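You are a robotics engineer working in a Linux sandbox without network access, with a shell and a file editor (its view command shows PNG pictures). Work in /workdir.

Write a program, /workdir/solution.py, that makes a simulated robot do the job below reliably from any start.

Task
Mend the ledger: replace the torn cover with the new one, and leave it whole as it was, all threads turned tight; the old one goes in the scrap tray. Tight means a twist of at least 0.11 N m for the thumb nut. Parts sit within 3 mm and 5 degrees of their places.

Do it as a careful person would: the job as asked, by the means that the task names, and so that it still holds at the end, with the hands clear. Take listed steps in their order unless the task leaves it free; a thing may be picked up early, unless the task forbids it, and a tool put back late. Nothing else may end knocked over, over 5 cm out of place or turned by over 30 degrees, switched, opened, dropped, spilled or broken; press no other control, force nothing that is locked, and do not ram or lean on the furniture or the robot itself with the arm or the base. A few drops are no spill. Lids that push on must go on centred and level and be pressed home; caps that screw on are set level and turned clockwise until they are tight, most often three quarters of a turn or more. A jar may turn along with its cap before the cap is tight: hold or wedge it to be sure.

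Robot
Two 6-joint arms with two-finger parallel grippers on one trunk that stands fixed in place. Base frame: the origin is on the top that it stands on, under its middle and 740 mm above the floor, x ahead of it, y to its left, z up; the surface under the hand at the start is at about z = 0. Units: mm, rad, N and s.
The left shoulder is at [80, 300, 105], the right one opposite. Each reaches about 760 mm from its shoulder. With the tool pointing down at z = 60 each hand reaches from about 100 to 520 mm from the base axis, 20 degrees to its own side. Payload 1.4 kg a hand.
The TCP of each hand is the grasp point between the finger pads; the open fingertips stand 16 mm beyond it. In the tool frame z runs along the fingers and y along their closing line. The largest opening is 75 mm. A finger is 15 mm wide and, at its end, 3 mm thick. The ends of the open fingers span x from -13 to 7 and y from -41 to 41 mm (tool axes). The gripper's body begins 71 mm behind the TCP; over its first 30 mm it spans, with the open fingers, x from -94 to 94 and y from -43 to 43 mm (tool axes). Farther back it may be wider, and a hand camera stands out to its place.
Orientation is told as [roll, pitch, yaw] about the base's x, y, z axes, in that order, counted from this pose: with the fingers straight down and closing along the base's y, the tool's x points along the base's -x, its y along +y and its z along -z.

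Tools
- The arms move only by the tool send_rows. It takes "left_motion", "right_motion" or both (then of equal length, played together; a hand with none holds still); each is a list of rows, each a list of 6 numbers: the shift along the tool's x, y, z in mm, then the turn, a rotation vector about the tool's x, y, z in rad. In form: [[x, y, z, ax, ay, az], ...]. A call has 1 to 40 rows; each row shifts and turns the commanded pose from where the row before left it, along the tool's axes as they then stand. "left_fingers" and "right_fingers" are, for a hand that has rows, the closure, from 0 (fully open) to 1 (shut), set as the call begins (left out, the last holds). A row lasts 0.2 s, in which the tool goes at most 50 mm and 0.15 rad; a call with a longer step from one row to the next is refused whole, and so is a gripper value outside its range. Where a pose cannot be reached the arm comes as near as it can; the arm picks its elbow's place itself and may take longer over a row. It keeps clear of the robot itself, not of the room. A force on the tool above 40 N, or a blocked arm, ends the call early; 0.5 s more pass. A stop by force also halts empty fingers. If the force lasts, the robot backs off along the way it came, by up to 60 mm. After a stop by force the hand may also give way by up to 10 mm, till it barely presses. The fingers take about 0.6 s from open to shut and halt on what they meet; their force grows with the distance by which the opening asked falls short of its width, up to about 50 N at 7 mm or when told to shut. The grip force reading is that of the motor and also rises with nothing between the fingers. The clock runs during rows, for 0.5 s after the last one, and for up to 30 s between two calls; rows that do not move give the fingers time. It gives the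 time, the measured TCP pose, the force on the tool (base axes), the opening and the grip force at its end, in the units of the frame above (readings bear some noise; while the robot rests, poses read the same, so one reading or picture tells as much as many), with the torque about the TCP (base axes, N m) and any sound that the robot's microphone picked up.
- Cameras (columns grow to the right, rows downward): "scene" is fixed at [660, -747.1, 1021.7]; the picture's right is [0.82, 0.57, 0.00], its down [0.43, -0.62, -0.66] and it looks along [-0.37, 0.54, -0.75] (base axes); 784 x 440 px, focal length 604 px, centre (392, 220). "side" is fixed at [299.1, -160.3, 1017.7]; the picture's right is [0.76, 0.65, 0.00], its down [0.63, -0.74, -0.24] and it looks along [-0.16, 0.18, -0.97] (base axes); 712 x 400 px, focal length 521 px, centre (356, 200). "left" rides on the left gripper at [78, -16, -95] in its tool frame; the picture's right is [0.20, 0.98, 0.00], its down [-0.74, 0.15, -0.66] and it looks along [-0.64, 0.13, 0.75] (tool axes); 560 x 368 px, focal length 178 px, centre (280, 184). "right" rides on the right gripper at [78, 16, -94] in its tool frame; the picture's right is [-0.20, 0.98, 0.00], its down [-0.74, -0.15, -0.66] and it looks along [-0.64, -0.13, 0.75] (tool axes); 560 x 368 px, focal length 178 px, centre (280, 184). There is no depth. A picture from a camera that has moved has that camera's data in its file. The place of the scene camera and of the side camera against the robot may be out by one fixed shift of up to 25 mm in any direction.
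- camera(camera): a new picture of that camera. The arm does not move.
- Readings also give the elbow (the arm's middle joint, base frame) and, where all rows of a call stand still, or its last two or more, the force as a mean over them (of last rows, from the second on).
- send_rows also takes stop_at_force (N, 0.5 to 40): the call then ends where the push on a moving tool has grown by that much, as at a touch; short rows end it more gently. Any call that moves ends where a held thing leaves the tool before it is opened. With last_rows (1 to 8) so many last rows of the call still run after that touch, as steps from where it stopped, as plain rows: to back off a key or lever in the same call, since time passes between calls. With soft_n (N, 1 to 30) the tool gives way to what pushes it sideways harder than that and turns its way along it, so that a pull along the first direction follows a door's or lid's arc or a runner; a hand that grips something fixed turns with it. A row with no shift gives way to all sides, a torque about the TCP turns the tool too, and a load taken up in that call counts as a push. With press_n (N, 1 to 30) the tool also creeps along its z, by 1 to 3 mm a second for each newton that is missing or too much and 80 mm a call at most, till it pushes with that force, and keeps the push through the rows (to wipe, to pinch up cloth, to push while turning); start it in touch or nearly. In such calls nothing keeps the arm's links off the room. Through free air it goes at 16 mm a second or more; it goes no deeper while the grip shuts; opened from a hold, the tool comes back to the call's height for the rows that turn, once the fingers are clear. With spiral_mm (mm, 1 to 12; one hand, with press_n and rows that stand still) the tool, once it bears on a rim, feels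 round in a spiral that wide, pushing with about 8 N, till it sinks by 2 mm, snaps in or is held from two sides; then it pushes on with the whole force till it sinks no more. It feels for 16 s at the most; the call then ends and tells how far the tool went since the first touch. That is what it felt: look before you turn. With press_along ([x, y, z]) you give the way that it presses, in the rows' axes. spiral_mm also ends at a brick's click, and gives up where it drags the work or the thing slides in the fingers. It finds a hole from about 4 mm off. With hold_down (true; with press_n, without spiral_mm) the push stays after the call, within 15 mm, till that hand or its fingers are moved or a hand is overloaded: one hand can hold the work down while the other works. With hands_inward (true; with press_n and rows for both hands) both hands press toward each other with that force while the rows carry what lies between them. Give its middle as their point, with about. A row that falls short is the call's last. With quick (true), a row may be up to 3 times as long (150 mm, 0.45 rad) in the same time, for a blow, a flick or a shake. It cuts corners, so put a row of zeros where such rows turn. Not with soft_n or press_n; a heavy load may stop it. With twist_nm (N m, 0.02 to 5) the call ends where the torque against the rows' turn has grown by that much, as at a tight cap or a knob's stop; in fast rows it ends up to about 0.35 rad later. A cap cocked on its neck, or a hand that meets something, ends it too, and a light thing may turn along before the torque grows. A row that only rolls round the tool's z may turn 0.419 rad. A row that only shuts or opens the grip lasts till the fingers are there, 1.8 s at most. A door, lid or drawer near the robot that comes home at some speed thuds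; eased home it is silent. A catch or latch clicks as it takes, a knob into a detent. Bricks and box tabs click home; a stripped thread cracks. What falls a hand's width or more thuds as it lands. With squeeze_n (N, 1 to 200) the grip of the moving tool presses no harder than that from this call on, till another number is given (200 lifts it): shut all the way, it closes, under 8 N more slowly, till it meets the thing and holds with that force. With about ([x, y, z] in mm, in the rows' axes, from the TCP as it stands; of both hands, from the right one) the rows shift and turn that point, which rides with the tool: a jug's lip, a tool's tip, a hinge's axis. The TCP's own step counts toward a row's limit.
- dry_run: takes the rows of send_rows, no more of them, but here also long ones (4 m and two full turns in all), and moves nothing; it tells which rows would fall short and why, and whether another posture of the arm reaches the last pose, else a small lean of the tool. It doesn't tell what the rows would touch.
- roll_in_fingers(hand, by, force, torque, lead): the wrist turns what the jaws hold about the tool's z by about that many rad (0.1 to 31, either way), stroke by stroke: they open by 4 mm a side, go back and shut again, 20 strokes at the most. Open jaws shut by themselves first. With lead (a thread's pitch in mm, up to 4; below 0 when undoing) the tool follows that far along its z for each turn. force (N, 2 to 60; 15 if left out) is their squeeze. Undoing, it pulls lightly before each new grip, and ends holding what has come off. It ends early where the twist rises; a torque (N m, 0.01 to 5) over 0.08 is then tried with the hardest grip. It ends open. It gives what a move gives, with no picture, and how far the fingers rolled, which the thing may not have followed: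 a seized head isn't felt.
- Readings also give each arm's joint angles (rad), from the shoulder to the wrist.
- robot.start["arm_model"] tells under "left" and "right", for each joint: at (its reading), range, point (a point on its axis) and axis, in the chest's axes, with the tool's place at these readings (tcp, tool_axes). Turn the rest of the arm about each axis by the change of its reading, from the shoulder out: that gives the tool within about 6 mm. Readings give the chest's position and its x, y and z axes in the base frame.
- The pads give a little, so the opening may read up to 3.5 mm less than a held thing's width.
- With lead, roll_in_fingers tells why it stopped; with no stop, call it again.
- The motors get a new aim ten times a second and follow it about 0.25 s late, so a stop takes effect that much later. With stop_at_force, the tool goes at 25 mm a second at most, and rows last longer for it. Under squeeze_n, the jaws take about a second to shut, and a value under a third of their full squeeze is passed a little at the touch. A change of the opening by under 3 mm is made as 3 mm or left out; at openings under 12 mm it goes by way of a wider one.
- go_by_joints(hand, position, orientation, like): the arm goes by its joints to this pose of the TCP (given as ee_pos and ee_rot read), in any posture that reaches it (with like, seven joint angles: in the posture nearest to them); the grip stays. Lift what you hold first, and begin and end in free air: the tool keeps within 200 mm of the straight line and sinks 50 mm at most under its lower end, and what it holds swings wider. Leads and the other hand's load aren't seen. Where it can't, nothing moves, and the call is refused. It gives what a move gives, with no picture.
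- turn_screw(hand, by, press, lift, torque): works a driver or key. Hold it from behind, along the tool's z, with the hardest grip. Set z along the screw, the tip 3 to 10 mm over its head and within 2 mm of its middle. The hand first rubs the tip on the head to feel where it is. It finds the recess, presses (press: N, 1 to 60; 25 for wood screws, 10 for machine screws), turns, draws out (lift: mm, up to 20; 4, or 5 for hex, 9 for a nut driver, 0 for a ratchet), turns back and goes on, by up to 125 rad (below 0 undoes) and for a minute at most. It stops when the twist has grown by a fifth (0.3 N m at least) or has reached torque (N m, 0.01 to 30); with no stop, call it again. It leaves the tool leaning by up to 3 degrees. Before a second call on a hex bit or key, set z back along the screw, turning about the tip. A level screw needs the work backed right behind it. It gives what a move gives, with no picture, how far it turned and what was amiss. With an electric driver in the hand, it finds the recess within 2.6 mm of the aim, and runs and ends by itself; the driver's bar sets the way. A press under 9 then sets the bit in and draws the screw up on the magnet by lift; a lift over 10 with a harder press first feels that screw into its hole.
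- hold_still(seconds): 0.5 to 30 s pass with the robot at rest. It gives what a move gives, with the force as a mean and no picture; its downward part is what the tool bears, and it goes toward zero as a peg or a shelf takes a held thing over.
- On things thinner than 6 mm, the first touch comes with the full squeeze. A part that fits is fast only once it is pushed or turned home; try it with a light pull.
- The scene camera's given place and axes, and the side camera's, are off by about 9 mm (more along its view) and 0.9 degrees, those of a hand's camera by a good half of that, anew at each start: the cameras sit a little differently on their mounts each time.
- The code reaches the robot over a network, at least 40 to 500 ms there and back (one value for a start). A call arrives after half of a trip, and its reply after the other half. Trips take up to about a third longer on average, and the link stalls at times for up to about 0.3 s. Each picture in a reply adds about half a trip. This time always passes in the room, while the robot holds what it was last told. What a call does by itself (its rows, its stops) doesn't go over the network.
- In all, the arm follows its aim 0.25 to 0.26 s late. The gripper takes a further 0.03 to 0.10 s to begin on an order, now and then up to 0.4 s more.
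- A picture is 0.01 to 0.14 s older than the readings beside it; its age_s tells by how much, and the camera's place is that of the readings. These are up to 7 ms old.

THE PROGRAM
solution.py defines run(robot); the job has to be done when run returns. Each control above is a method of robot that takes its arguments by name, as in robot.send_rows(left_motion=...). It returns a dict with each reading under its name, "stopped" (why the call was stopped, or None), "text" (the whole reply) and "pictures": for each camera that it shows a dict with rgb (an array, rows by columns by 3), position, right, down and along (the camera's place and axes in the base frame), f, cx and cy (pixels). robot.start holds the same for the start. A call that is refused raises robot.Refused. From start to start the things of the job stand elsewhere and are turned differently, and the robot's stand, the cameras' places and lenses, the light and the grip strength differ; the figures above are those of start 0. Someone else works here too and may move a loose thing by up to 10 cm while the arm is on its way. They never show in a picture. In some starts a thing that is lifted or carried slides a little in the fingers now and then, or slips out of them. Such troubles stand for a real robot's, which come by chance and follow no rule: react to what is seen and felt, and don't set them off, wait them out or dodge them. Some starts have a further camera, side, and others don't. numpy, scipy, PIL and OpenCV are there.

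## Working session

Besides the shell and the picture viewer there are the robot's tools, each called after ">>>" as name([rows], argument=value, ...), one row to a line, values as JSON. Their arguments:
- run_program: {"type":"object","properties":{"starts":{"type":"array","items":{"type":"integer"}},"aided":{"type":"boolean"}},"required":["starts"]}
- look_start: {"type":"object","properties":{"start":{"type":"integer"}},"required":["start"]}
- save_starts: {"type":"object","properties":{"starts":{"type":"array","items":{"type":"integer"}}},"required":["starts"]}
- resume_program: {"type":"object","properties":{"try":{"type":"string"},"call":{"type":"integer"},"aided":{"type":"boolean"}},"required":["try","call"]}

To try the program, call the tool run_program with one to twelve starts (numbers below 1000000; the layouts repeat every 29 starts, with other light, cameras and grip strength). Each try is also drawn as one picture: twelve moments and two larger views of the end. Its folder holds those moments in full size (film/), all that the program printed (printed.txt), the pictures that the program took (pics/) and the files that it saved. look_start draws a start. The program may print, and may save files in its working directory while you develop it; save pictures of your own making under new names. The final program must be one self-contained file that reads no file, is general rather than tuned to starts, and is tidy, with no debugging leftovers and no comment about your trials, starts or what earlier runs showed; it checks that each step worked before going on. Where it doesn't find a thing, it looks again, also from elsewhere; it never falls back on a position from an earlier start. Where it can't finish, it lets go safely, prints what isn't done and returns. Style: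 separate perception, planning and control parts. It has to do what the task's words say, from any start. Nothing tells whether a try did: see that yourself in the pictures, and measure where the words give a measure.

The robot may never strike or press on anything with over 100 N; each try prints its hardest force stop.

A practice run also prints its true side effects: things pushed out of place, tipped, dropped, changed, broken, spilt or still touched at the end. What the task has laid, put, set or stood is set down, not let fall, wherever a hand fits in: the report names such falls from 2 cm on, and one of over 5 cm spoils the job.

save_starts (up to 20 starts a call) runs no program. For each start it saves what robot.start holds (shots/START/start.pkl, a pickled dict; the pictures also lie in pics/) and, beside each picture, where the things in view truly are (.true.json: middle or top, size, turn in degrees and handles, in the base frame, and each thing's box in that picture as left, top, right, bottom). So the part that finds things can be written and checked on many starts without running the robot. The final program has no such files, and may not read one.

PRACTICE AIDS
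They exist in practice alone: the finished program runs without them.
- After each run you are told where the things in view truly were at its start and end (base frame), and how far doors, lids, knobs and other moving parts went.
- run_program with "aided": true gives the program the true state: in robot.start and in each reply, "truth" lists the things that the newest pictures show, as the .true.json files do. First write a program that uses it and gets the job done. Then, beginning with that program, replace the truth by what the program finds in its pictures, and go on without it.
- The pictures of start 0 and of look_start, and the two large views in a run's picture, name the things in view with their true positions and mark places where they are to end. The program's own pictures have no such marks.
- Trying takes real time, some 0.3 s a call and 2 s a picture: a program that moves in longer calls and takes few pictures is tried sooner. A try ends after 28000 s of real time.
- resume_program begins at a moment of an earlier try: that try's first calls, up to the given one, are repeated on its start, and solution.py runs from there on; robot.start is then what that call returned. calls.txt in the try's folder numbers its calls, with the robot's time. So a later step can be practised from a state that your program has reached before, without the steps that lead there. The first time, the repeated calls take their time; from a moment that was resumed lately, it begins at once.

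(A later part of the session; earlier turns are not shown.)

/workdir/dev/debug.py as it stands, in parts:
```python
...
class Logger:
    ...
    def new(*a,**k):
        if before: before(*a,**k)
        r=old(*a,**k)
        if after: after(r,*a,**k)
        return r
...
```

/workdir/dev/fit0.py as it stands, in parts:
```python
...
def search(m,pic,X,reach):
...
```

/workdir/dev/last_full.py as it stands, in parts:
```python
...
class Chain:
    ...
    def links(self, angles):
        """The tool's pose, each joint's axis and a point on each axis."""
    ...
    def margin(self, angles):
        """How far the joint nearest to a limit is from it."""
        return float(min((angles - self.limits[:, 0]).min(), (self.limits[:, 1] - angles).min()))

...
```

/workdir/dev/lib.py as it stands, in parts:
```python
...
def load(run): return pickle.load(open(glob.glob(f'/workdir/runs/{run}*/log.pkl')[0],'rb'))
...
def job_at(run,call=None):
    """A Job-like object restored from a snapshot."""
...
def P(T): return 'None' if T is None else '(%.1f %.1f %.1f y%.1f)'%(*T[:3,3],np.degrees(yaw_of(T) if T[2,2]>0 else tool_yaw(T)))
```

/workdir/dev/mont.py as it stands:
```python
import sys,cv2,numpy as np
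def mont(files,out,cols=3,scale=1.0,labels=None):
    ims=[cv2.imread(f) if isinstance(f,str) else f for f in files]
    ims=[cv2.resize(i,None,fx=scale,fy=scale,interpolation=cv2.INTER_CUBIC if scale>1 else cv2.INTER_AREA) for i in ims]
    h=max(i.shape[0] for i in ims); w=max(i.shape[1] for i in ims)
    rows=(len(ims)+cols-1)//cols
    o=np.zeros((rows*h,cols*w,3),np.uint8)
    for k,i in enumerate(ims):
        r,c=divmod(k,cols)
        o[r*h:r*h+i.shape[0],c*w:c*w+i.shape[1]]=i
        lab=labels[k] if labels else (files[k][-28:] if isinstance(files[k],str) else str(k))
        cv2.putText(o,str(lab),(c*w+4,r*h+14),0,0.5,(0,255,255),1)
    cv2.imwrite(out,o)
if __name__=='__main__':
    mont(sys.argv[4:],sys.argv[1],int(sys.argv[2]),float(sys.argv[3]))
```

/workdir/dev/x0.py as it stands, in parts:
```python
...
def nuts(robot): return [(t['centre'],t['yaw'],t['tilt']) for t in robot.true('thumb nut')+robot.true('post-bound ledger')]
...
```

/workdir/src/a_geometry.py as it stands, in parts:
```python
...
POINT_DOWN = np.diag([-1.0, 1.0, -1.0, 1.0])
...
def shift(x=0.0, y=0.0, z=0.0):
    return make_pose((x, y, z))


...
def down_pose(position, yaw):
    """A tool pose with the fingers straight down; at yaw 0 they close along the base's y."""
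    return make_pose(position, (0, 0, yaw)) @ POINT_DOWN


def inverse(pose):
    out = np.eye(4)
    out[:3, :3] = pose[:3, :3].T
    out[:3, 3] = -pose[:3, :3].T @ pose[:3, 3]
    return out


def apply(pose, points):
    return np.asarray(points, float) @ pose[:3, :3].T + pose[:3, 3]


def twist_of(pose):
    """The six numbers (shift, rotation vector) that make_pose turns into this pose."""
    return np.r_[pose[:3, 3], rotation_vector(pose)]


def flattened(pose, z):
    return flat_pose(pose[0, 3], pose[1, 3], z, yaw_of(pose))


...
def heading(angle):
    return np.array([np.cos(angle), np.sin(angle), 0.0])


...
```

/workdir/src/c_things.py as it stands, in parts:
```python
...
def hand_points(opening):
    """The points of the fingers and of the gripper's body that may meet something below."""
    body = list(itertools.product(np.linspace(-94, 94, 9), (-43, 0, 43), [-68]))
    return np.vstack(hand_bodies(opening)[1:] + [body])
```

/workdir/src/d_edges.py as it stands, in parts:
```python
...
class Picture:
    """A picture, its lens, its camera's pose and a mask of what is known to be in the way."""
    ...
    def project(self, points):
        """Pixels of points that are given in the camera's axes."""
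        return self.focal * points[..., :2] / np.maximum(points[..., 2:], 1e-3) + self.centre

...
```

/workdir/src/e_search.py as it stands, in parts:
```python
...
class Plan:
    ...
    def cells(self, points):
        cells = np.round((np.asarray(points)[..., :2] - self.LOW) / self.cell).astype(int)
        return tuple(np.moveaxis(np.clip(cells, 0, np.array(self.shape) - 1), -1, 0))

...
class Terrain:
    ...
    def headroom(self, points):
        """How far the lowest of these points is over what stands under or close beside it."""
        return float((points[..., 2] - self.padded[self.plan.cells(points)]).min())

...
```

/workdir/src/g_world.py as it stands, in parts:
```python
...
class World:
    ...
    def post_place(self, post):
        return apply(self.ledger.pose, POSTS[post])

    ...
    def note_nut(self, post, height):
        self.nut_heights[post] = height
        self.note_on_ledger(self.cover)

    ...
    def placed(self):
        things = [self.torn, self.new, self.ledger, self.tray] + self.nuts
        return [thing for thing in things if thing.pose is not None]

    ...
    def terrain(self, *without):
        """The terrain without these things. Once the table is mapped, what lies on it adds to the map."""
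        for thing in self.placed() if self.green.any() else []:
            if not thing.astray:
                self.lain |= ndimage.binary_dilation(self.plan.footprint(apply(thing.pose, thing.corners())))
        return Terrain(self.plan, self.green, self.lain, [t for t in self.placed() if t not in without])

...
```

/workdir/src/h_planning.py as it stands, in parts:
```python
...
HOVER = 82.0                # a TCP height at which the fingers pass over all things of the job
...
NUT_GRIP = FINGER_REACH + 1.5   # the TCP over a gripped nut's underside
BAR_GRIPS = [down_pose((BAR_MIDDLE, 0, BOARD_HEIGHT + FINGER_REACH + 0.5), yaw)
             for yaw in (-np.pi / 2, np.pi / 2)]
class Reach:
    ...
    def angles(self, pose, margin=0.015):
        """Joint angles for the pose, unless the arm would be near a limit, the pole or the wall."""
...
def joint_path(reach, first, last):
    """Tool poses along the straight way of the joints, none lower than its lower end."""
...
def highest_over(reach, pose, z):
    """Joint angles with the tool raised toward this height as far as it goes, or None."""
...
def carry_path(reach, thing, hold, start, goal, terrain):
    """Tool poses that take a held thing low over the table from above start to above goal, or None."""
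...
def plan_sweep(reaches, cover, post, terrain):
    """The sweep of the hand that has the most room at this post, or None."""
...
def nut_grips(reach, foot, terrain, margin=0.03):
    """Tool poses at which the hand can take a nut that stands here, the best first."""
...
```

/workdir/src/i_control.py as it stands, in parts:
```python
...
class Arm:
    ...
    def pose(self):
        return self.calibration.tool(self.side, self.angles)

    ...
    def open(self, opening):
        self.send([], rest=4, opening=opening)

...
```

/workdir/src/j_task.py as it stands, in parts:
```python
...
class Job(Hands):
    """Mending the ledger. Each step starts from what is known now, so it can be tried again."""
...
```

View /workdir/view/m.png

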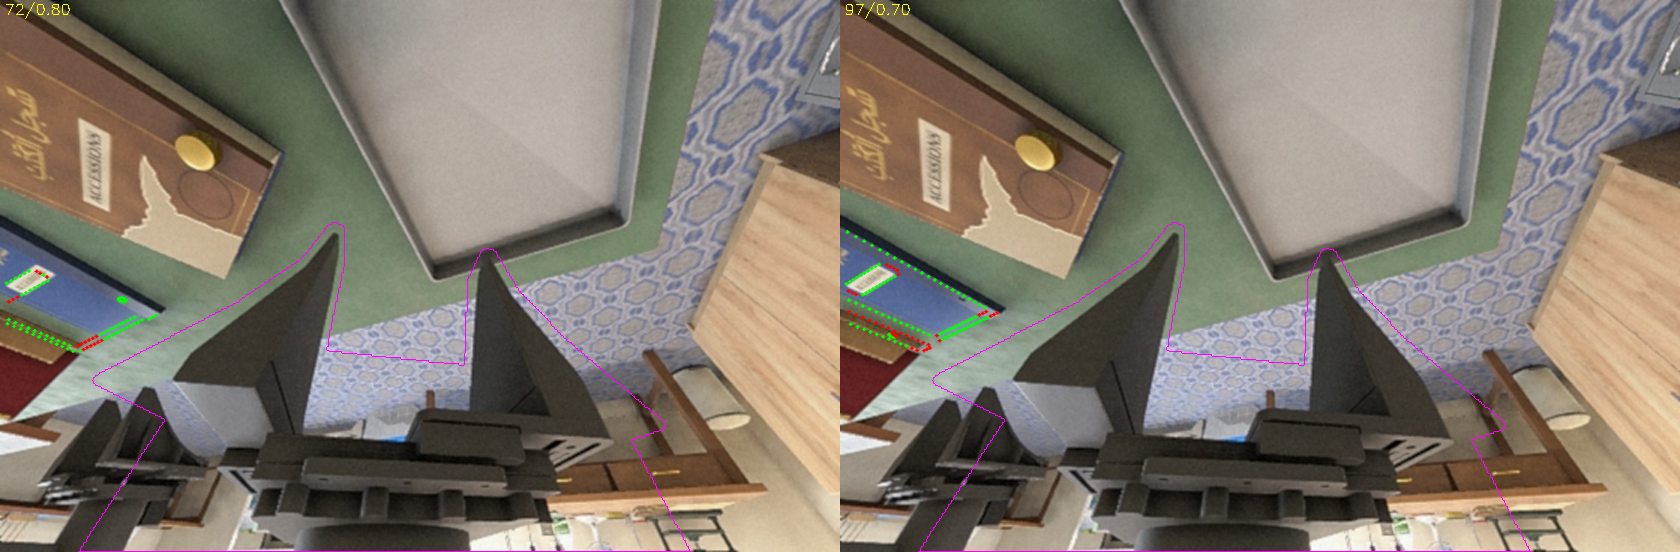

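```bash
cd /workdir/dev; awk '$1>=66 && $1<=110' ../runs/020_start18/trace.txt | cut -c1-200 | grep -v "send.*{}"; python - <<'E'
from lib import *
j=job_at('020_start18',22);w=j.world
print([P(t.pose) for t in w.placed()])
k=plan_sweep(j.reaches,w.cover,0,w.terrain());print(k);R=j.arms[k.side].reach
w.note_nut(0,None);hold=shift(z=NUT_GRIP)@POINT_DOWN;T=w.terrain()
start=down_pose((*w.post_place(0)[:2],51+NUT_GRIP),k.high)@hold
from collections import Counter
c=Counter()
for p,room in zip(T.plan.places[::2,::2].reshape(-1,2),T.room[::2,::2].ravel()):
    if room>=28:
        foot=np.r_[p,0];g=nut_grips(R,foot,T,0.1)
        if not g: c['nogrip']+=1;continue
        ok=carry_path(R,w.nuts[0],hold,start,flattened(g[0]@hold,0),T) is not None
        c[ok]+=1
        if c[ok]%15==1: print(p,ok)
print(c,P(start))
E
```

```text
 67   send l {'opening': 0, 'twist_nm': 0.11} (172.7 192.3 61.1 y47.6 t1.0) lag [-1.5 1.4 1.5 | 0.5 -0.9 0.2] F [-0.5  1.9 -0.2] M [-0.02 -0.05 -0.06] w 22.8 
 69 comes_up False (172.9 192.3 60.8 y47.8 t0.9) [0.3 0.6 2. ] <311 141 39 y71 t0> <179 186 45 y-35 t0>
 71   send l {'opening': 0, 'twist_nm': 0.11} (173.2 192.9 61.1 y47.6 t1.2) lag [-2.4 1.4 2.0 | 0.6 -1.1 0.2] F [1.4 0.4 0.7] M [-0.01  0.03 -0.05] w 23.1 
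 73 comes_up True (170.7 194.5 66.2 y47.9 t1.0) [ 0.31 -0.12 -1.21] <311 141 39 y71 t0> <176 188 50 y171 t0>
 73 == put_aside t=242 left
 73 !! trouble there is no room for the thumb nut
 73 == clear_hands t=242
 73 == put_aside t=242 left
 73 !! trouble there is no room for the thumb nut
 74   send l {'stop_at_force': 6} (170.6 194.5 61.7 y48.2 t1.0) lag [-1.0 3.4 -0.7 | -0.0 -0.8 -0.4] F [ 0.4 -0.8  1.5] M [ 0.03 -0.01  0.01] w 23.1 STOP row 7 (left hand): the force on the tool chang
 75   send l {'opening': 42} (170.6 193.9 62.0 y48.2 t1.0) lag [-0.2 3.1 -0.8 | -0.0 -0.8 -0.2] F [0.26 0.17 0.27] M [ 0.06 -0.03 -0.01] w 42.0 
 75 STEP fetch_fallen_nut at call 75
 75 == find t=276 thumb nut
 77 sight l thumb nut True (164.1 195.5 45.1 y48.2 t0.0) 21/1.00 <311 141 39 y71 t0> <173 189 37 y177 t29>
 77 == fetch_fallen_nut t=281 0
 77 == pick_nut t=281 thumb nut
 77 == close_in t=281 left thumb nut 42
 77   reset [3.2 -0.5 0.7 | -0.4 0.0 -0.8]
 79   send l {'opening': 42} (165.4 196.7 87.7 y-44.7 t0.5) lag [-0.8 1.2 -1.2 | 0.0 0.3 -0.3] F [ 0.58 -0.47  0.46] M [0.02 0.01 0.03] w 42.0 
 80 sight l thumb nut True (160.2 198.0 51.7 y48.2 t0.1) 23/1.00 <311 141 39 y71 t0> <173 189 37 y177 t29>
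 83 sight l thumb nut False  18/0.75 18/0.75 
 83 !! trouble the thumb nut is not where it was
 83 == clear_hands t=287
 84   send l {'opening': 42} (161.0 198.5 76.7 y-45.0 t0.2) lag [-0.6 0.7 -0.6 | -0.1 0.1 -0.1] F [0.7  0.01 0.58] M [ 0.01 -0.01 -0.03] w 42.0 
 84 STEP fetch_fallen_nut at call 84
 84 == find t=288 thumb nut
 86 sight l thumb nut True (163.2 195.8 47.7 y48.2 t0.0) 22/1.00 <311 141 39 y71 t0> <173 189 37 y177 t29>
 86 == fetch_fallen_nut t=291 0
 86 == pick_nut t=291 thumb nut
 86 == close_in t=291 left thumb nut 42
 87   send l {'opening': 42} (163.3 196.5 89.7 y-45.4 t0.4) lag [-0.2 0.7 -0.6 | -0.1 0.2 0.0] F [ 1.03 -0.75  0.76] M [-0.02  0.02  0.01] w 42.0 
 88 sight l thumb nut True (159.8 198.3 52.6 y48.2 t0.1) 23/1.00 <311 141 39 y71 t0> <173 189 37 y177 t29>
 91 sight l thumb nut False  17/0.71 17/0.71 
 91 !! trouble the thumb nut is not where it was
 91 == clear_hands t=296
 92   send l {'opening': 42} (160.7 199.0 78.2 y-45.2 t0.1) lag [-0.6 0.8 -1.2 | -0.1 -0.2 0.0] F [ 0.12 -0.2   0.59] M [0.02 0.01 0.01] w 42.0 
 92 STEP fetch_fallen_nut at call 92
 92 == find t=298 thumb nut
 94 sight l thumb nut True (163.4 195.8 47.2 y48.2 t0.0) 22/1.00 <311 141 39 y71 t0> <173 189 37 y177 t29>
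 94 == fetch_fallen_nut t=300 0
 94 == pick_nut t=300 thumb nut
 94 == close_in t=300 left thumb nut 42
 95   send l {'opening': 42} (163.5 195.9 89.1 y-45.3 t0.5) lag [-0.5 -0.4 -0.5 | -0.1 0.3 0.1] F [ 0.88 -0.75  0.82] M [ 0.02 -0.02  0.  ] w 42.0 
 96 sight l thumb nut True (159.7 198.4 52.8 y48.2 t0.1) 23/1.00 <311 141 39 y71 t0> <173 189 37 y177 t29>
 99 sight l thumb nut True (160.1 198.3 50.5 y48.2 t0.2) 22/0.92 <311 141 39 y71 t0> <173 189 37 y177 t29>
100   settled [-0.0 0.4 -0.6 | -0.1 -0.0 0.1]
102   send l {'opening': 0} (157.4 199.2 68.5 y-45.3 t0.7) lag [1.7 -0.7 -1.1 | 0.4 0.5 0.1] F [-0.19  0.18  0.86] M [0.   0.07 0.01] w 0.0 
102 !! trouble the fingers did not close on the thumb nut
102 == clear_hands t=311
103   send l {'opening': 42} (159.7 197.8 68.0 y-45.3 t0.2) lag [-0.9 0.2 -0.5 | 0.1 -0.1 0.1] F [0.18 0.55 0.59] M [-0.01  0.01 -0.02] w 41.4 
104 STEP fetch_fallen_nut at call 104
104 == find t=314 thumb nut
106 sight l thumb nut True (144.9 124.4 25.9 y0.2 t0.0) 9/0.41 20/0.87 16/0.70 <311 141 39 y71 t0> <149 124 26 y-123 t90>
106 == fetch_fallen_nut t=317 0
106 == pick_nut t=317 thumb nut
106 !! trouble no hand can take the thumb nut
106 == clear_hands t=317
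107   send l {'opening': 42} (180.7 177.0 133.9 y-45.3 t0.3) lag [-0.2 0.1 1.1 | 0.3 -0.3 -0.2] F [-0.47  0.57 -0.76] M [-0.05 -0.02  0.01] w 41.4 
107 STEP fetch_fallen_nut at call 107
107 == find t=318 thumb nut
109 sight l thumb nut False  13/0.59 15/0.68 
['(218.9 102.4 27.0 y72.0)', '(223.1 -157.3 0.0 y86.3)', '(218.9 102.4 0.0 y72.0)', '(248.9 352.2 0.0 y91.0)']
Sweep(side='left', low=np.float64(-2.769370905495775), high=np.float64(0.8306290945042248), view=np.float64(0.8306290945042248))
[  80. -130.] True
[140. -30.] True
[170. -30.] True
[200. -10.] True
[250. -30.] True
[290. 220.] True
[330. -40.] True
[340. 210.] True
[350. 210.] True
[360.  70.] True
[370.  40.] True
[380. -20.] True
[380. 130.] True
[390.  20.] True
[390. 170.] True
[400.  70.] True
[400. 220.] True
[410. 120.] True
[410. 330.] True
[410. 480.] True
[420. 140.] True
[420. 290.] True
[420. 440.] True
[430. 110.] True
[430. 260.] True
[430. 410.] True
Counter({'nogrip': 868, True: 383}) (173.8 189.9 51.0 y47.6)
```

```bash
cd /workdir/dev; awk '$1>=168 && $1<=200' ../runs/020_start8/trace.txt | cut -c1-160;  awk '$1>=166 && $1<=214' ../runs/020_start26/trace.txt | cut -c1-190
```

```text
168 sight l torn cover True (298.6 239.4 4.0 y89.3 t0.0) 126/0.82 125/0.81 27/0.18 17/0.26 37/0.41 <304 241 4 y90 t0>
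168 STEP fit_new_cover at call 168
168 == fit_new_cover t=464
168 == find t=464 ledger
168   reset [1.0 0.3 3.1 | -0.1 0.1 0.2]
172 sight r ledger True (202.8 -2.7 0.0 y90.6 t0.0) 104/0.88 <210 -3 0 y91 t0>
172 == bring_cover t=472 new cover
172 plan ('right', '90', '(202.8 -2.7 27.0 y90.6 t0.0)', True) 0.1s
174 sight r new cover True (266.6 -322.8 0.0 y-173.0 t0.0) 226/1.00 <278 -323 0 y-172 t0>
176 sight r new cover True (267.4 -324.0 0.0 y-172.9 t0.0) 189/0.98 <278 -323 0 y-172 t0>
178 sight r new cover True (266.7 -323.7 0.0 y-173.0 t0.0) 201/0.98 <278 -323 0 y-172 t0>
180 sight r new cover True (266.9 -322.6 0.0 y-172.9 t0.0) 203/1.00 <278 -323 0 y-172 t0>
182 sight r new cover True (266.6 -322.7 0.0 y-172.9 t0.0) 194/0.99 <278 -323 0 y-172 t0>
182 plan None 0.3s
182 !! trouble no hand can bring the new cover to its place
182 == clear_hands t=494
183   send r {'opening': 75.0} (256.2 -347.7 124.4 y-43.0 t0.5) lag [-0.5 -1.2 0.7 | 0.3 -0.2 0.1] F [-0.6   0.07 -0.72] M [ 0.01  0.   -0.01] w 75.0 
183 STEP fit_new_cover at call 183
183 == find t=496 new cover
185 sight r new cover True (266.3 -322.8 0.0 y-172.8 t0.0) 230/1.00 <278 -323 0 y-172 t0>
185 == fit_new_cover t=498
185 == find t=498 ledger
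187 sight r ledger True (201.9 -1.7 0.0 y90.6 t0.0) 103/0.88 <210 -3 0 y91 t0>
187 == bring_cover t=503 new cover
187 plan None 0.3s
187 !! trouble no hand can bring the new cover to its place
187 == clear_hands t=503
188   send r {'opening': 75.0} (213.8 21.0 135.5 y64.3 t0.1) lag [2.4 1.0 -0.8 | -0.1 -0.3 -0.1] F [-0.34 -1.16 -0.29] M [-0.01  0.01  0.  ] w 75.0 
188 STEP fit_new_cover at call 188
188 == find t=505 new cover
190 sight r new cover True (266.9 -323.4 0.0 y-173.1 t0.0) 230/0.99 <278 -323 0 y-172 t0>
190 == fit_new_cover t=510
190 == find t=510 ledger
192 sight r ledger True (202.1 -2.4 0.0 y90.6 t0.0) 105/0.90 <210 -3 0 y91 t0>
192 == bring_cover t=515 new cover
192 plan ('right', '90', '(202.1 -2.4 27.0 y90.6 t0.0)', True) 0.1s
192 == close_in t=515 right new cover 46
192 !! trouble the right hand has no clear way to [ 198. -332.   82.]
192 == clear_hands t=515
193   send r {'opening': 75.0} (213.0 22.5 135.5 y64.6 t0.3) lag [1.9 1.1 -0.5 | 0.0 -0.1 -0.1] F [-0.09 -0.92 -0.35] M [0.02 0.01 0.02] w 75.0 
193 STEP fit_new_cover at call 193
193 == find t=516 new cover
195 sight r new cover True (266.7 -323.4 0.0 y-173.1 t0.0) 231/1.00 <278 -323 0 y-172 t0>
195 == fit_new_cover t=521
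195 == find t=521 ledger
197 sight r ledger True (201.5 -2.3 0.0 y90.5 t0.0) 103/0.88 <210 -3 0 y91 t0>
197 == bring_cover t=526 new cover
197 plan ('right', '90', '(201.5 -2.3 27.0 y90.5 t0.0)', True) 0.1s
197 == close_in t=526 right new cover 46
197 !! trouble the right hand has no clear way to [ 198. -332.   82.]
197 == clear_hands t=526
198   send r {'opening': 75.0} (212.8 21.5 134.9 y64.4 t0.4) lag [2.3 1.1 -0.1 | -0.2 -0.0 -0.0] F [-0.68 -1.54 -0.51] M [ 0.   -0.04  0.  ] w 75.0 
198 STEP fit_new_cover at call 198
198 == find t=528 new cover
200 sight r new cover True (266.5 -323.2 0.0 y-173.0 t0.0) 231/1.00 <278 -323 0 y-172 t0>
200 == fit_new_cover t=532
200 == find t=532 ledger
166 sight l torn cover True (292.2 294.6 4.0 y90.8 t0.0) 110/0.92 <304 290 4 y90 t0>
166 STEP fit_new_cover at call 166
166 == fit_new_cover t=482
166 == find t=482 ledger
166   reset [1.1 -0.3 3.3 | 0.0 0.5 0.1]
169 sight l ledger True (320.0 20.8 0.0 y108.9 t0.0) 130/0.97 <326 15 0 y108 t0>
169 == bring_cover t=488 new cover
169 plan ('right', '-90', '(260.0 -210.0 0.0 y96.0 t0.0)', False) 1.4s
172 sight r new cover True (264.1 -264.2 0.0 y178.1 t0.0) 200/0.98 <268 -268 0 y177 t0>
174 sight r new cover True (263.7 -264.9 0.0 y178.1 t0.0) 189/0.97 <268 -268 0 y177 t0>
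176 sight r new cover True (263.7 -265.1 0.0 y177.9 t0.0) 220/0.99 <268 -268 0 y177 t0>
178 sight r new cover True (265.0 -264.8 0.0 y178.1 t0.0) 189/0.99 <268 -268 0 y177 t0>
180 sight r new cover True (264.5 -264.1 0.0 y178.4 t0.0) 221/1.00 <268 -268 0 y177 t0>
180 plan ('right', '-90', '(260.0 -210.0 0.0 y96.0 t0.0)', False) 1.9s
180 == close_in t=514 right new cover 46
181   send r {'opening': 46} (195.7 -263.1 80.5 y87.4 t0.4) lag [0.6 -0.3 1.4 | -0.3 0.3 0.7] F [ 0.78 -0.08  0.79] M [ 0.01 -0.01 -0.04] w 46.0 
183 sight r new cover True (264.8 -264.9 0.0 y178.2 t0.0) 169/0.98 <268 -268 0 y177 t0>
185 sight r new cover True (265.2 -265.1 0.0 y178.1 t0.0) 152/1.00 <268 -268 0 y177 t0>
186   settled [0.4 0.1 0.2 | 0.1 -0.0 -0.2]
188   send r {'opening': 0} (195.7 -263.4 18.9 y88.2 t0.2) lag [1.5 0.6 0.6 | 0.1 0.1 -0.1] F [-0.25  0.24  0.11] M [-0.02 -0.07  0.01] w 25.5 
188 == carry t=530 right
190 held new cover [0.4 -0.1 0.3 | 0.1 -0.1 0.2] <264 -270 8 y177 t1>
191   settled [0.2 0.1 -0.5 | -0.0 0.0 -0.2]
193 held new cover [0.0 -0.0 0.0 | -0.0 0.0 -0.0] <265 -211 9 y96 t1>
193 == set_down t=540 right 40
195   settled [0.1 0.1 1.3 | 0.1 0.0 0.2]
196   send r {'stop_at_force': 4} (251.1 -141.9 18.5 y5.9 t0.1) lag [0.4 -0.9 0.2 | -0.2 -0.1 -0.1] F [ 0.3  1.2 -0.7] M [0.02 0.01 0.  ] w 25.5 STOP row 6 (right hand): the force on the too
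197   send r {'opening': 40} (251.2 -142.1 18.4 y5.9 t0.4) lag [0.4 -1.1 0.2 | 0.1 0.1 -0.1] F [-0.96 -0.35 -0.05] M [0.02 0.   0.  ] w 40.7 
199 sight r new cover True (258.6 -210.1 0.0 y96.0 t0.0) 180/0.98 <261 -214 0 y95 t0>
199 plan ('left', '90', '(320.0 20.8 27.0 y108.9 t0.0)', True) 0.1s
199   reset [1.5 -0.9 2.6 | 0.0 0.4 -0.3]
201 == close_in t=554 left new cover 46
202   send l {'opening': 46} (249.6 -136.1 83.1 y-173.7 t0.4) lag [-1.9 -3.2 -1.3 | 0.0 -0.2 -0.2] F [-1.42  4.58 -1.44] M [-0.01  0.01  0.03] w 46.4 
204 sight l new cover True (334.4 -189.2 0.0 y96.2 t0.0) 90/0.47 139/0.98 60/0.38 <335 -195 0 y95 t0>
204 !! trouble the new cover is not where it was
204 == clear_hands t=562
205   send l {'opening': 46.4} (249.7 -138.5 44.8 y-173.8 t0.7) lag [-2.2 -1.7 1.2 | 0.5 -0.2 -0.1] F [ 0.4  -1.13  0.71] M [0.02 0.   0.02] w 46.4 
206 STEP fit_new_cover at call 206
206 == find t=566 new cover
209 sight r new cover True (332.8 -189.5 0.0 y96.1 t0.0) 205/1.00 <335 -195 0 y95 t0>
209 == fit_new_cover t=575
209 == find t=575 ledger
212 sight l ledger True (320.3 21.1 0.0 y109.1 t0.0) 128/0.96 <326 15 0 y108 t0>
212 == bring_cover t=583 new cover
212 plan ('left', '90', '(320.3 21.1 27.0 y109.1 t0.0)', True) 0.0s
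212 == close_in t=583 left new cover 46
212 !! trouble the left hand has no clear way to [ 325. -121.   82.]
212 == clear_hands t=583
213   send l {'opening': 46.4} (297.6 47.6 134.5 y-47.0 t0.4) lag [3.1 1.4 0.6 | 0.2 -0.0 0.1] F [-0.92  1.12 -0.76] M [0.03 0.02 0.  ] w 46.4 
213 STEP fit_new_cover at call 213
213 == find t=585 new cover
```

```bash
cd /workdir/dev; python - <<'E'
from lib import *
def why(R,pose,T,op):
    a=R.calibration.angles(R.side,pose)
    if a is None: return 'noik'
    tool,_,pts=R.chain.links(a);H=apply(pose,hand_points(op));h=H[:,2]-T.padded[T.plan.cells(H)]
    return f'{P(pose)} m{R.chain.margin(a):.2f} ok{R.angles(pose,-.1) is not None} elbow{pts[2][0]:.0f} head {h.min():.0f} at {H[h.argmin()].round()}'
for run,call,side in(('020_start26',213,'left'),('020_start8',193,'right')):
    j=job_at(run,call);w=j.world;a=j.arms[side];R=a.reach;T=w.terrain()
    g=w.new.pose@BAR_GRIPS[1];goal=shift(z=HOVER-g[2,3])@g
    print(run,why(R,g,T,46),'\n',why(R,goal,T,46))
    ga=R.angles(goal)
    for z in (None,97,125,150):
        stops=[] if z is None else [highest_over(R,e,z) for e in (a.pose,goal)]
        stops=[a.angles]+[s for s in stops if s is not None]+[ga]
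        if ga is None: break
        poses=[p for pair in zip(stops,stops[1:]) for p in joint_path(R,*pair)]
        bad=[p for p in poses if not(T.headroom(apply(p,hand_points(75)))>4 and R.angles(p,-.1) is not None)]
        print(z,len(poses),len(bad),[why(R,b,T,75) for b in bad[:2]])
E
```

```text
020_start26 (325.5 -120.7 19.5 y-173.9) m0.13 okTrue elbow159 head -8 at [ 336. -143.    3.] 
 (325.5 -120.7 82.0 y-173.9) m0.01 okTrue elbow163 head 54 at [ 336. -143.   66.]
020_start8 (198.2 -331.7 19.5 y-83.1) m0.51 okTrue elbow-11 head -8 at [ 220. -321.    4.] 
 (198.2 -331.7 82.0 y-83.1) m0.34 okFalse elbow-24 head 54 at [ 220. -321.   66.]
```

```bash
cd /workdir/dev; python - <<'E'
from lib import *
ims=[];lab=[]
for s in (1,2,8,27):
    st=pickle.load(open(f'/workdir/shots/{s}/start.pkl','rb'));p=Picture(st['pictures']['scene'])
    im=cv2.resize(p.rgb.astype(np.uint8)[:,:,::-1].copy(),None,fx=1.5,fy=1.5,interpolation=cv2.INTER_CUBIC)
    for x,c in((-105,(0,0,255)),(-60,(0,255,255)),(480,(255,0,255))):
        for y in range(-600,601,50):
            u=p.project(apply(inverse(p.pose),[(x,y,0)]))[0]*1.5;cv2.circle(im,(int(u[0]),int(u[1])),2,c,-1)
    ims.append(im[:520,200:1050]);lab.append(str(s))
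mont(ims,'/workdir/view/m.png',2,1,lab)
E
```

```text
(no output)
```

View /workdir/view/m.png

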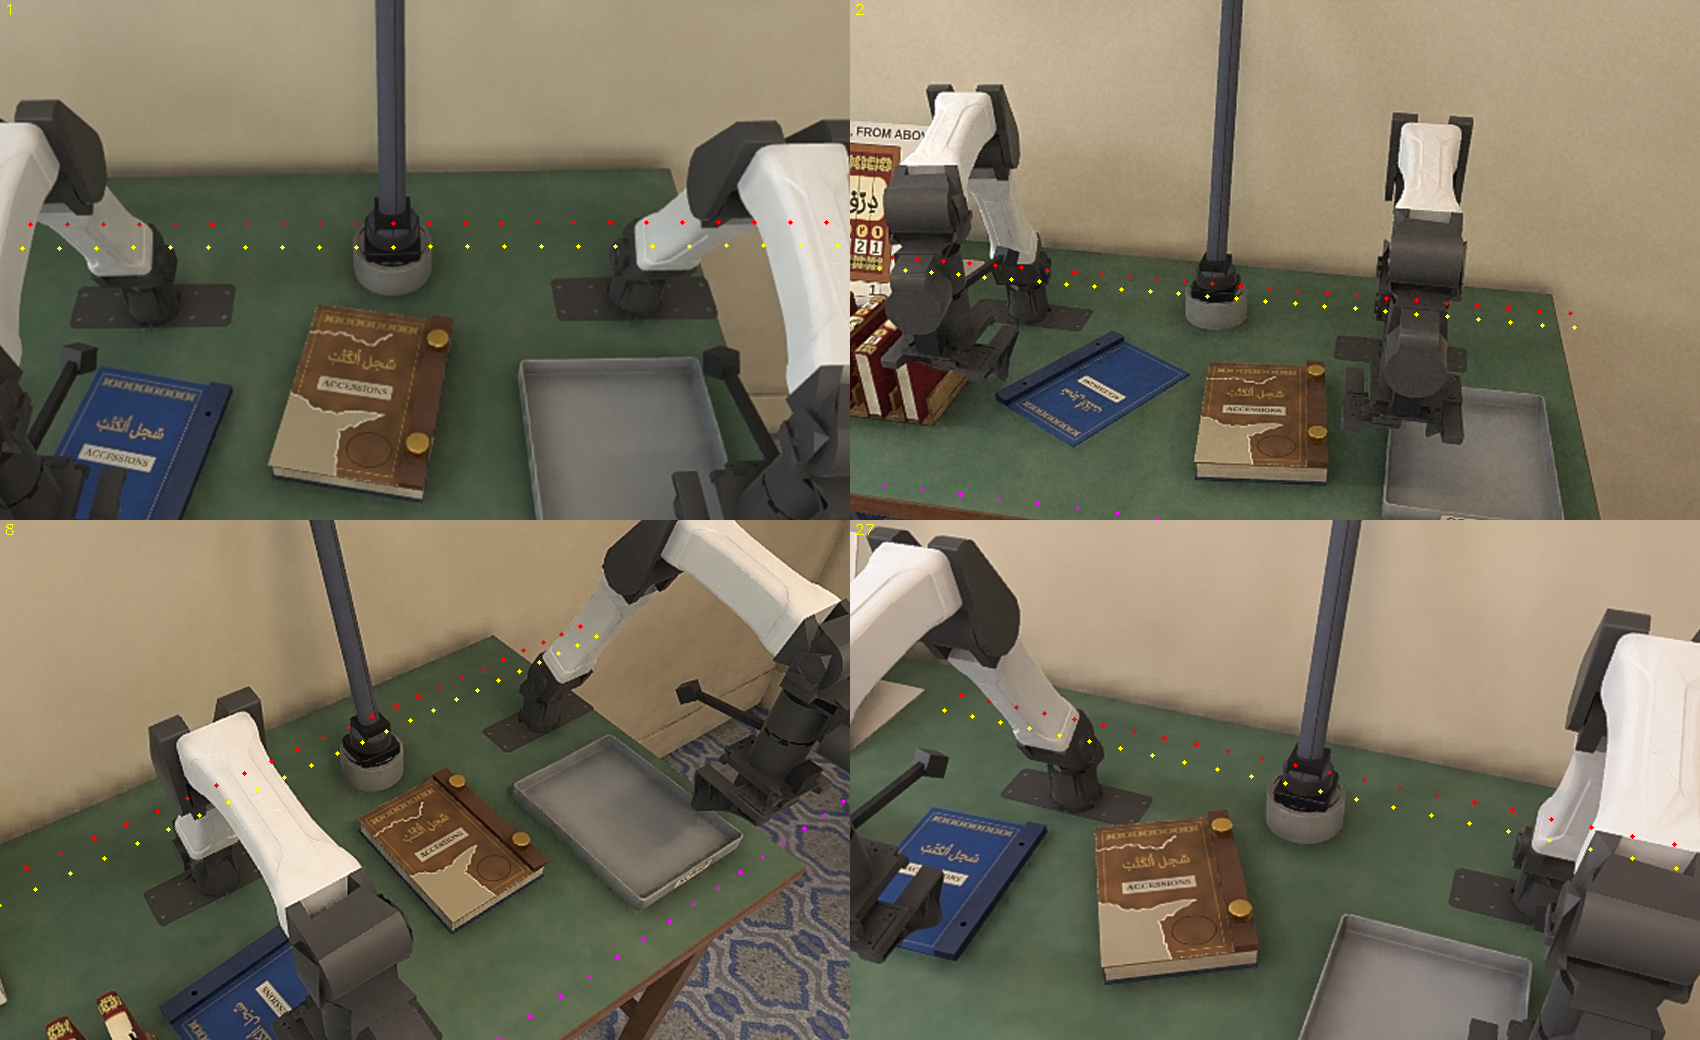

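```bash
cd /workdir; cat dev/mk.sh; cat > dev/exp.py <<'E'

def run(robot):
    j=Job(robot);a=j.arms['left'];out=[]
    for z in (17.5,55,82,130):
      for bearing in (0.6,0,-0.6,-1.0,-1.4):
        for roll in (0,0.8,1.57):
            line=f'z{z} b{bearing} roll{roll}: '
            for r in (80,100,115,130,145,160,180):
                T=down_pose(a.chain.foot+r*heading(bearing)+(0,0,z),bearing+roll)
                mid=down_pose(a.chain.foot+250*heading(bearing)+(0,0,z),bearing+roll)
                rows=[twist_of(inverse(a.command)@mid).tolist(),twist_of(inverse(mid)@T).tolist()]
                t=robot.dry_run(left_motion=rows)['text'];out.append((z,bearing,roll,r,t))
    import pickle;pickle.dump(out,open('dry.pkl','wb'))
    for o in out[:7]: print(o)
E
dev/mk.sh dev/exp.py
```

```text
#!/bin/bash
cd /workdir; cat src/*.py "$@" > solution.py; python3 -m py_compile solution.py
```

>>> run_program(starts=[2], aided=true)

```text
start 2: the program ran to its end; ended at 122 s after 420 calls; force stops 0; side effects: none; picture: runs/021_start2/film.png
truly, at the start (base frame, mm): post-bound ledger middle [286.0, 126.0, 23.0], turned 98.0 degrees; new cover middle [238.0, -128.0, 6.0], turned -119.0 degrees; thumb nut middle [346.0, 204.0, 46.0], turned 98.0 degrees; thumb nut middle [207.0, 186.0, 46.0], turned 98.0 degrees; torn cover middle [286.0, 126.0, 33.0], turned 98.0 degrees; scrap top [305.0, 395.0, 4.0], turned 90.0 degrees; pocket volume middle [305.0, -334.0, 62.0], turned 90.0 degrees; scrap tray middle [305.0, 395.0, 14.0], turned 90.0 degrees; pocket volume middle [305.0, -388.0, 62.0], turned 90.0 degrees; sorting stand middle [305.0, -415.0, 19.0], turned 90.0 degrees; pocket volume middle [305.0, -442.0, 62.0], turned -90.0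 degrees; pocket volume middle [305.0, -496.0, 62.0], turned 90.0 degrees
truly, at the end (base frame, mm): post-bound ledger middle [286.0, 126.0, 23.0], turned 98.0 degrees; new cover middle [238.0, -128.0, 6.0], turned -119.0 degrees; thumb nut middle [346.0, 204.0, 46.0], turned 98.0 degrees; thumb nut middle [207.0, 186.0, 46.0], turned 98.0 degrees; torn cover middle [286.0, 126.0, 33.0], turned 98.0 degrees; scrap top [305.0, 395.0, 4.0], turned 90.0 degrees; pocket volume middle [305.0, -334.0, 62.0], turned 90.0 degrees; scrap tray middle [305.0, 395.0, 14.0], turned 90.0 degrees; pocket volume middle [305.0, -388.0, 62.0], turned 90.0 degrees; sorting stand middle [305.0, -415.0, 19.0], turned 90.0 degrees; pocket volume middle [305.0, -442.0, 62.0], turned -90.0 degrees; pocket volume middle [305.0, -496.0, 62.0], turned 90.0 degrees
(17.5, 0.6, 0, 80, "left hand would fall short: row 2 (row 2: the arm would meet the robot's body; short by 86.0 mm and 0.0 rad; no clear posture reaches the last pose from here)")
(17.5, 0.6, 0, 100, "left hand would fall short: row 2 (row 2: the arm would meet the robot's body; short by 64.0 mm and 0.0 rad; no clear posture reaches the last pose from here; it does with the tool turned by [0.105, 0.506, 0.0] rad about the base axes)")
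(17.5, 0.6, 0, 115, "left hand would fall short: row 2 (row 2: the arm would meet the robot's body; short by 49.0 mm and 0.0 rad; no clear posture reaches the last pose from here; it does with the tool turned by [-0.297, 0.436, 0.0] rad about the base axes)")
(17.5, 0.6, 0, 130, "left hand would fall short: row 2 (row 2: the arm would meet the robot's body; short by 35.0 mm and 0.0 rad; no clear posture reaches the last pose from here; it does with the tool turned by [0.052, 0.262, 0.0] rad about the base axes)")
(17.5, 0.6, 0, 145, "left hand would fall short: row 2 (row 2: the arm would meet the robot's body; short by 20.0 mm and 0.0 rad; no clear posture reaches the last pose from here; it does with the tool turned by [-0.14, 0.209, 0.0] rad about the base axes)")
(17.5, 0.6, 0, 160, "left hand would fall short: row 2 (row 2: the arm would meet the robot's body; short by 4.0 mm and 0.0 rad; no clear posture reaches the last pose from here; it does with the tool turned by [-0.262, 0.052, 0.0] rad about the base axes)")
(17.5, 0.6, 0, 180, 'every row is in reach')
```

```bash
cd /workdir/dev; python - <<'E'
from lib import *
import re,collections
D=pickle.load(open('/workdir/runs/021_start2/dry.pkl','rb'));T=collections.defaultdict(list)
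for z,b,ro,r,t in D:
    m=re.search(r'short by ([\d.]+)',t);T[z,b,ro].append('ok' if 'every' in t else ('%d%s'%(r+float(m.group(1)),'' if 'body' in t else '?')))
for k,v in T.items(): print(k,' '.join(v))
E
```

```text
(17.5, 0.6, 0) 166 164 164 165 165 164 ok
(17.5, 0.6, 0.8) 124 122 121 ok ok ok ok
(17.5, 0.6, 1.57) 136 135 136 136 ok ok ok
(17.5, 0, 0) 167 166 167 167 167 167 ok
(17.5, 0, 0.8) 102 ok ok ok ok ok ok
(17.5, 0, 1.57) 134 134 134 ok ok ok ok
(17.5, -0.6, 0) 166 167 167 166 165 167 ok
(17.5, -0.6, 0.8) 101 ok ok ok ok ok ok
(17.5, -0.6, 1.57) 132 131 131 ok ok ok ok
(17.5, -1.0, 0) 165 163 164 165 166 164 ok
(17.5, -1.0, 0.8) 103 ok ok ok ok ok ok
(17.5, -1.0, 1.57) 150 151 150 149 150 ok ok
(17.5, -1.4, 0) 166 165 165 166 166 165 ok
(17.5, -1.4, 0.8) 135 135 135 134 ok ok ok
(17.5, -1.4, 1.57) 172 172 172 173 172 172 ok
(55, 0.6, 0) 152 152 152 152 151 ok ok
(55, 0.6, 0.8) 108 106 ok ok ok ok ok
(55, 0.6, 1.57) 129 128 129 ok ok ok ok
(55, 0, 0) 155 154 155 154 154 ok ok
(55, 0, 0.8) 104 105 ok ok ok ok ok
(55, 0, 1.57) 132 132 133 ok ok ok ok
(55, -0.6, 0) 151 152 153 152 151 ok ok
(55, -0.6, 0.8) 104 105 ok ok ok ok ok
(55, -0.6, 1.57) 132 132 132 ok ok ok ok
(55, -1.0, 0) 151 152 152 152 151 ok ok
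(55, -1.0, 0.8) 105 103 ok ok ok ok ok
(55, -1.0, 1.57) 136 135 136 136 ok ok ok
(55, -1.4, 0) 151 152 152 152 151 ok ok
(55, -1.4, 0.8) 135 135 135 134 ok ok ok
(55, -1.4, 1.57) 159 158 160 160 159 ok ok
(82, 0.6, 0) 127 125 125 ok ok ok ok
(82, 0.6, 0.8) 103 ok ok ok ok ok ok
(82, 0.6, 1.57) 118 119 119 ok ok ok ok
(82, 0, 0) 128 126 128 ok ok ok ok
(82, 0, 0.8) 103 103 ok ok ok ok ok
(82, 0, 1.57) 121 122 122 ok ok ok ok
(82, -0.6, 0) 128 127 127 ok ok ok ok
(82, -0.6, 0.8) 102 ok ok ok ok ok ok
(82, -0.6, 1.57) 123 122 122 ok ok ok ok
(82, -1.0, 0) 126 126 125 ok ok ok ok
(82, -1.0, 0.8) 104 ok ok ok ok ok ok
(82, -1.0, 1.57) 123 121 121 ok ok ok ok
(82, -1.4, 0) 122 124 124 ok ok ok ok
(82, -1.4, 0.8) 103 105 ok ok ok ok ok
(82, -1.4, 1.57) 121 123 124 ok ok ok ok
(130, 0.6, 0) ok ok ok ok ok ok ok
(130, 0.6, 0.8) 98 ok ok ok ok ok ok
(130, 0.6, 1.57) 106? 108? ok ok ok ok ok
(130, 0, 0) ok ok ok ok ok ok ok
(130, 0, 0.8) 98 ok ok ok ok ok ok
(130, 0, 1.57) 109? 111? ok ok ok ok ok
(130, -0.6, 0) ok ok ok ok ok ok ok
(130, -0.6, 0.8) 97 ok ok ok ok ok ok
(130, -0.6, 1.57) 110? 109? ok ok ok ok ok
(130, -1.0, 0) ok ok ok ok ok ok ok
(130, -1.0, 0.8) 98 ok ok ok ok ok ok
(130, -1.0, 1.57) 109 107 ok ok ok ok ok
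(130, -1.4, 0) ok ok ok ok ok ok ok
(130, -1.4, 0.8) 98 ok ok ok ok ok ok
(130, -1.4, 1.57) 108? 110? ok ok ok ok ok
```

```bash
cd /workdir; cat > dev/exp.py <<'E'

def run(robot):
    import re
    j=Job(robot);a=j.arms['left'];a.open(46)
    for bearing in (0,-1.0,-1.4):
      for z in (17.5,40,60,82,105):
        line=f'z{z} b{bearing}: '
        for roll in np.arange(-2,2.01,.25):
            T=down_pose(a.chain.foot+70*heading(bearing)+(0,0,z),bearing+roll)
            mid=down_pose(a.chain.foot+250*heading(bearing)+(0,0,z),bearing+roll)
            rows=[twist_of(inverse(a.command)@mid).tolist(),twist_of(inverse(mid)@T).tolist()]
            t=robot.dry_run(left_motion=rows)['text'];m=re.search(r'row 2: [^;]*; short by ([\d.]+)',t)
            line+=' ok ' if 'every' in t else ' %3d%s'%(70+float(m.group(1)),'' if 'body' in t else '?') if m else ' ???'
        print(line)
E
dev/mk.sh dev/exp.py
```

```text
(no output)
```

>>> run_program(starts=[2], aided=true)

```text
start 2: the program ran to its end; ended at 75 s after 256 calls; force stops 0; side effects: none; picture: runs/022_start2/film.png
truly, at the start (base frame, mm): post-bound ledger middle [286.0, 126.0, 23.0], turned 98.0 degrees; new cover middle [238.0, -128.0, 6.0], turned -119.0 degrees; thumb nut middle [346.0, 204.0, 46.0], turned 98.0 degrees; thumb nut middle [207.0, 186.0, 46.0], turned 98.0 degrees; torn cover middle [286.0, 126.0, 33.0], turned 98.0 degrees; scrap top [305.0, 395.0, 4.0], turned 90.0 degrees; pocket volume middle [305.0, -334.0, 62.0], turned 90.0 degrees; scrap tray middle [305.0, 395.0, 14.0], turned 90.0 degrees; pocket volume middle [305.0, -388.0, 62.0], turned 90.0 degrees; sorting stand middle [305.0, -415.0, 19.0], turned 90.0 degrees; pocket volume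 middle [305.0, -442.0, 62.0], turned -90.0 degrees; pocket volume middle [305.0, -496.0, 62.0], turned 90.0 degrees
truly, at the end (base frame, mm): post-bound ledger middle [286.0, 126.0, 23.0], turned 98.0 degrees; new cover middle [238.0, -128.0, 6.0], turned -119.0 degrees; thumb nut middle [346.0, 204.0, 46.0], turned 98.0 degrees; thumb nut middle [207.0, 186.0, 46.0], turned 98.0 degrees; torn cover middle [286.0, 126.0, 33.0], turned 98.0 degrees; scrap top [305.0, 395.0, 4.0], turned 90.0 degrees; pocket volume middle [305.0, -334.0, 62.0], turned 90.0 degrees; scrap tray middle [305.0, 395.0, 14.0], turned 90.0 degrees; pocket volume middle [305.0, -388.0, 62.0], turned 90.0 degrees; sorting stand middle [305.0, -415.0, 19.0], turned 90.0 degrees; pocket volume middle [305.0, -442.0, 62.0], turned -90.0 degrees; pocket volume middle [305.0, -496.0, 62.0], turned 90.0 degrees
z17.5 b0:  125 116 115 112 107 129 157 166 167 143 115  97 108 115 118 120 126
z40 b0:  127 120 118 117 112 124 152 161 161 134  86  99 111 117 120 122 129
z60 b0:  122 113 115 115 109 116 142 152 152 121  86  98 109 115 117 116 123
z82 b0:  115 105 107 105 104  95 119 128 128  90  86  95 104 107 108 108 118
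z105 b0:  103  97  98  97  97  92  90 104 107  77  86  92  98 100  99 100 105
z17.5 b-1.0:  167 156 142 134 132 134 161 167 164 138 113  97 109 116 133 140 140
z40 b-1.0:  140 142 136 127 122 126 155 162 159 128  99 100 112 118 124 130 133
z60 b-1.0:  126 126 126 121 119 122 144 152 149 114  99  99 109 115 119 122 128
z82 b-1.0:  121 107 106 105 100  93 117 127 125  79  88  96 104 108 108 111 121
z105 b-1.0:  108  98  97  96  94  90  89 104 103  79  86  93  98  99  99 102 110
z17.5 b-1.4:  ??? ??? ??? ??? ??? ??? ??? 167 165 140 124 132 145 154 158 157 158
z40 b-1.4:  ??? ??? ??? 148 ??? ??? 247 160 159 130 124 132 141 147 148 148 153
z60 b-1.4:  ??? ??? 140 144 141 137 138 150 148 115 124 131 138 143 144 144 147
z82 b-1.4:  ??? ??? 106 105 102  96 108 124 124  78  86  96 103 107 107 110 121
z105 b-1.4:  ??? ???  97  98  96  94  83  98  97  80  86  93  97  99  99 101 108
```

```bash
cd /workdir; for s in 3 6; do n=$(grep "slipped" runs/019_start$s/trace.txt | head -1 | awk '{print $1}'); awk -v n=$n '$1>=n-5 && $1<=n+3' runs/019_start$s/trace.txt | cut -c1-200; echo; done; for s in 3 6; do grep -A12 "STEP scrap" runs/020_start$s/trace.txt | tail -1 >/dev/null; grep "held torn" runs/020_start$s/trace.txt | cut -c1-120; done; grep -h "held" runs/020*/trace.txt | awk '{gsub(/[\[\]]/,""); m=0; for(i=5;i<=7;i++){v=$i<0?-$i:$i; if(v>m)m=v}; if(m>2.6||$5=="None")print}' | cut -c1-130
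```

```text
191 sight l torn cover True (243.9 199.0 31.9 y90.0 t12.5) 93/0.74 32/0.45 29/0.38 20/0.17 8/0.17 <234 202 4 y90 t12>
192   settled [-0.2 0.4 0.2 | -0.0 -0.1 -0.1]
194   send l {'opening': 0} (245.7 270.2 37.9 y-1.1 t12.8) lag [0.5 -0.0 -2.7 | 0.2 -0.3 0.0] F [0.9  0.26 1.84] M [-0.05  0.04  0.01] w 25.5 
194 == carry t=523 left
195 !! trouble the torn cover slipped from the left hand
195 == clear_hands t=526
196   send l {'opening': 42} (244.2 268.0 61.3 y0.1 t0.6) lag [0.0 0.2 0.0 | 0.0 0.0 -0.1] F [-0.21  0.22 -0.22] M [-0.02 -0.03 -0.04] w 42.3 
197 STEP scrap_torn_cover at call 197
197 == find t=529 torn cover
197   reset [0.4 0.5 1.2 | -0.1 0.2 -0.1]

315 sight l torn cover True (267.8 252.5 30.7 y90.6 t12.0) 94/0.82 30/0.38 27/0.26 40/0.56 36/0.34 <283 252 4 y91 t12>
316   settled [0.4 0.2 0.7 | 0.2 0.2 -0.1]
318   send l {'opening': 0} (269.5 323.9 36.7 y-0.4 t12.2) lag [-0.4 -1.1 -0.9 | -0.2 -0.2 0.2] F [1.87 0.32 1.47] M [-0.09  0.07 -0.01] w 25.4 
318 == carry t=790 left
319 !! trouble the torn cover slipped from the left hand
319 == clear_hands t=793
320   send l {'opening': 42} (268.3 321.3 59.8 y0.8 t0.5) lag [-0.2 0.5 0.1 | 0.1 -0.1 -0.1] F [0.83 0.08 0.15] M [0.06 0.   0.03] w 42.1 
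321 STEP scrap_torn_cover at call 321
321 == find t=796 torn cover
321   reset [0.9 0.1 3.1 | 0.0 0.2 -0.0]

153 held torn cover [-0.4 -0.0 -0.5 | 0.0 0.2 0.0] <286 -13 51 y84 t1>
156 held torn cover [0.1 -0.4 -3.8 | -0.6 -0.4 0.4] <245 199 32 y90 t2>
149 held torn cover [-0.2 -0.5 0.0 | 0.1 0.0 -0.1] <222 71 54 y98 t1>
151 held torn cover [0.1 0.1 0.2 | 0.1 -0.1 0.0] <291 252 54 y90 t1>
515 held thumb nut 0.2 -0.2 2.9 | 0.0 -0.0 -0.0 <324 88 0 y98 t0> <183 78 49 y128 t1>
129 held thumb nut -1.2 0.2 -3.1 | -0.0 -0.0 0.0 <369 103 55 y-125 t1> <207 128 0 y122 t0>
133 held thumb nut -1.2 0.1 -3.1 | 0.0 -0.0 0.0 <457 147 19 y132 t1> <207 128 0 y122 t0>
156 held torn cover 0.1 -0.4 -3.8 | -0.6 -0.4 0.4 <245 199 32 y90 t2>
200 held new cover 0.3 0.1 -6.8 | -0.5 -1.5 -0.1 <273 -55 26 y84 t2>
```

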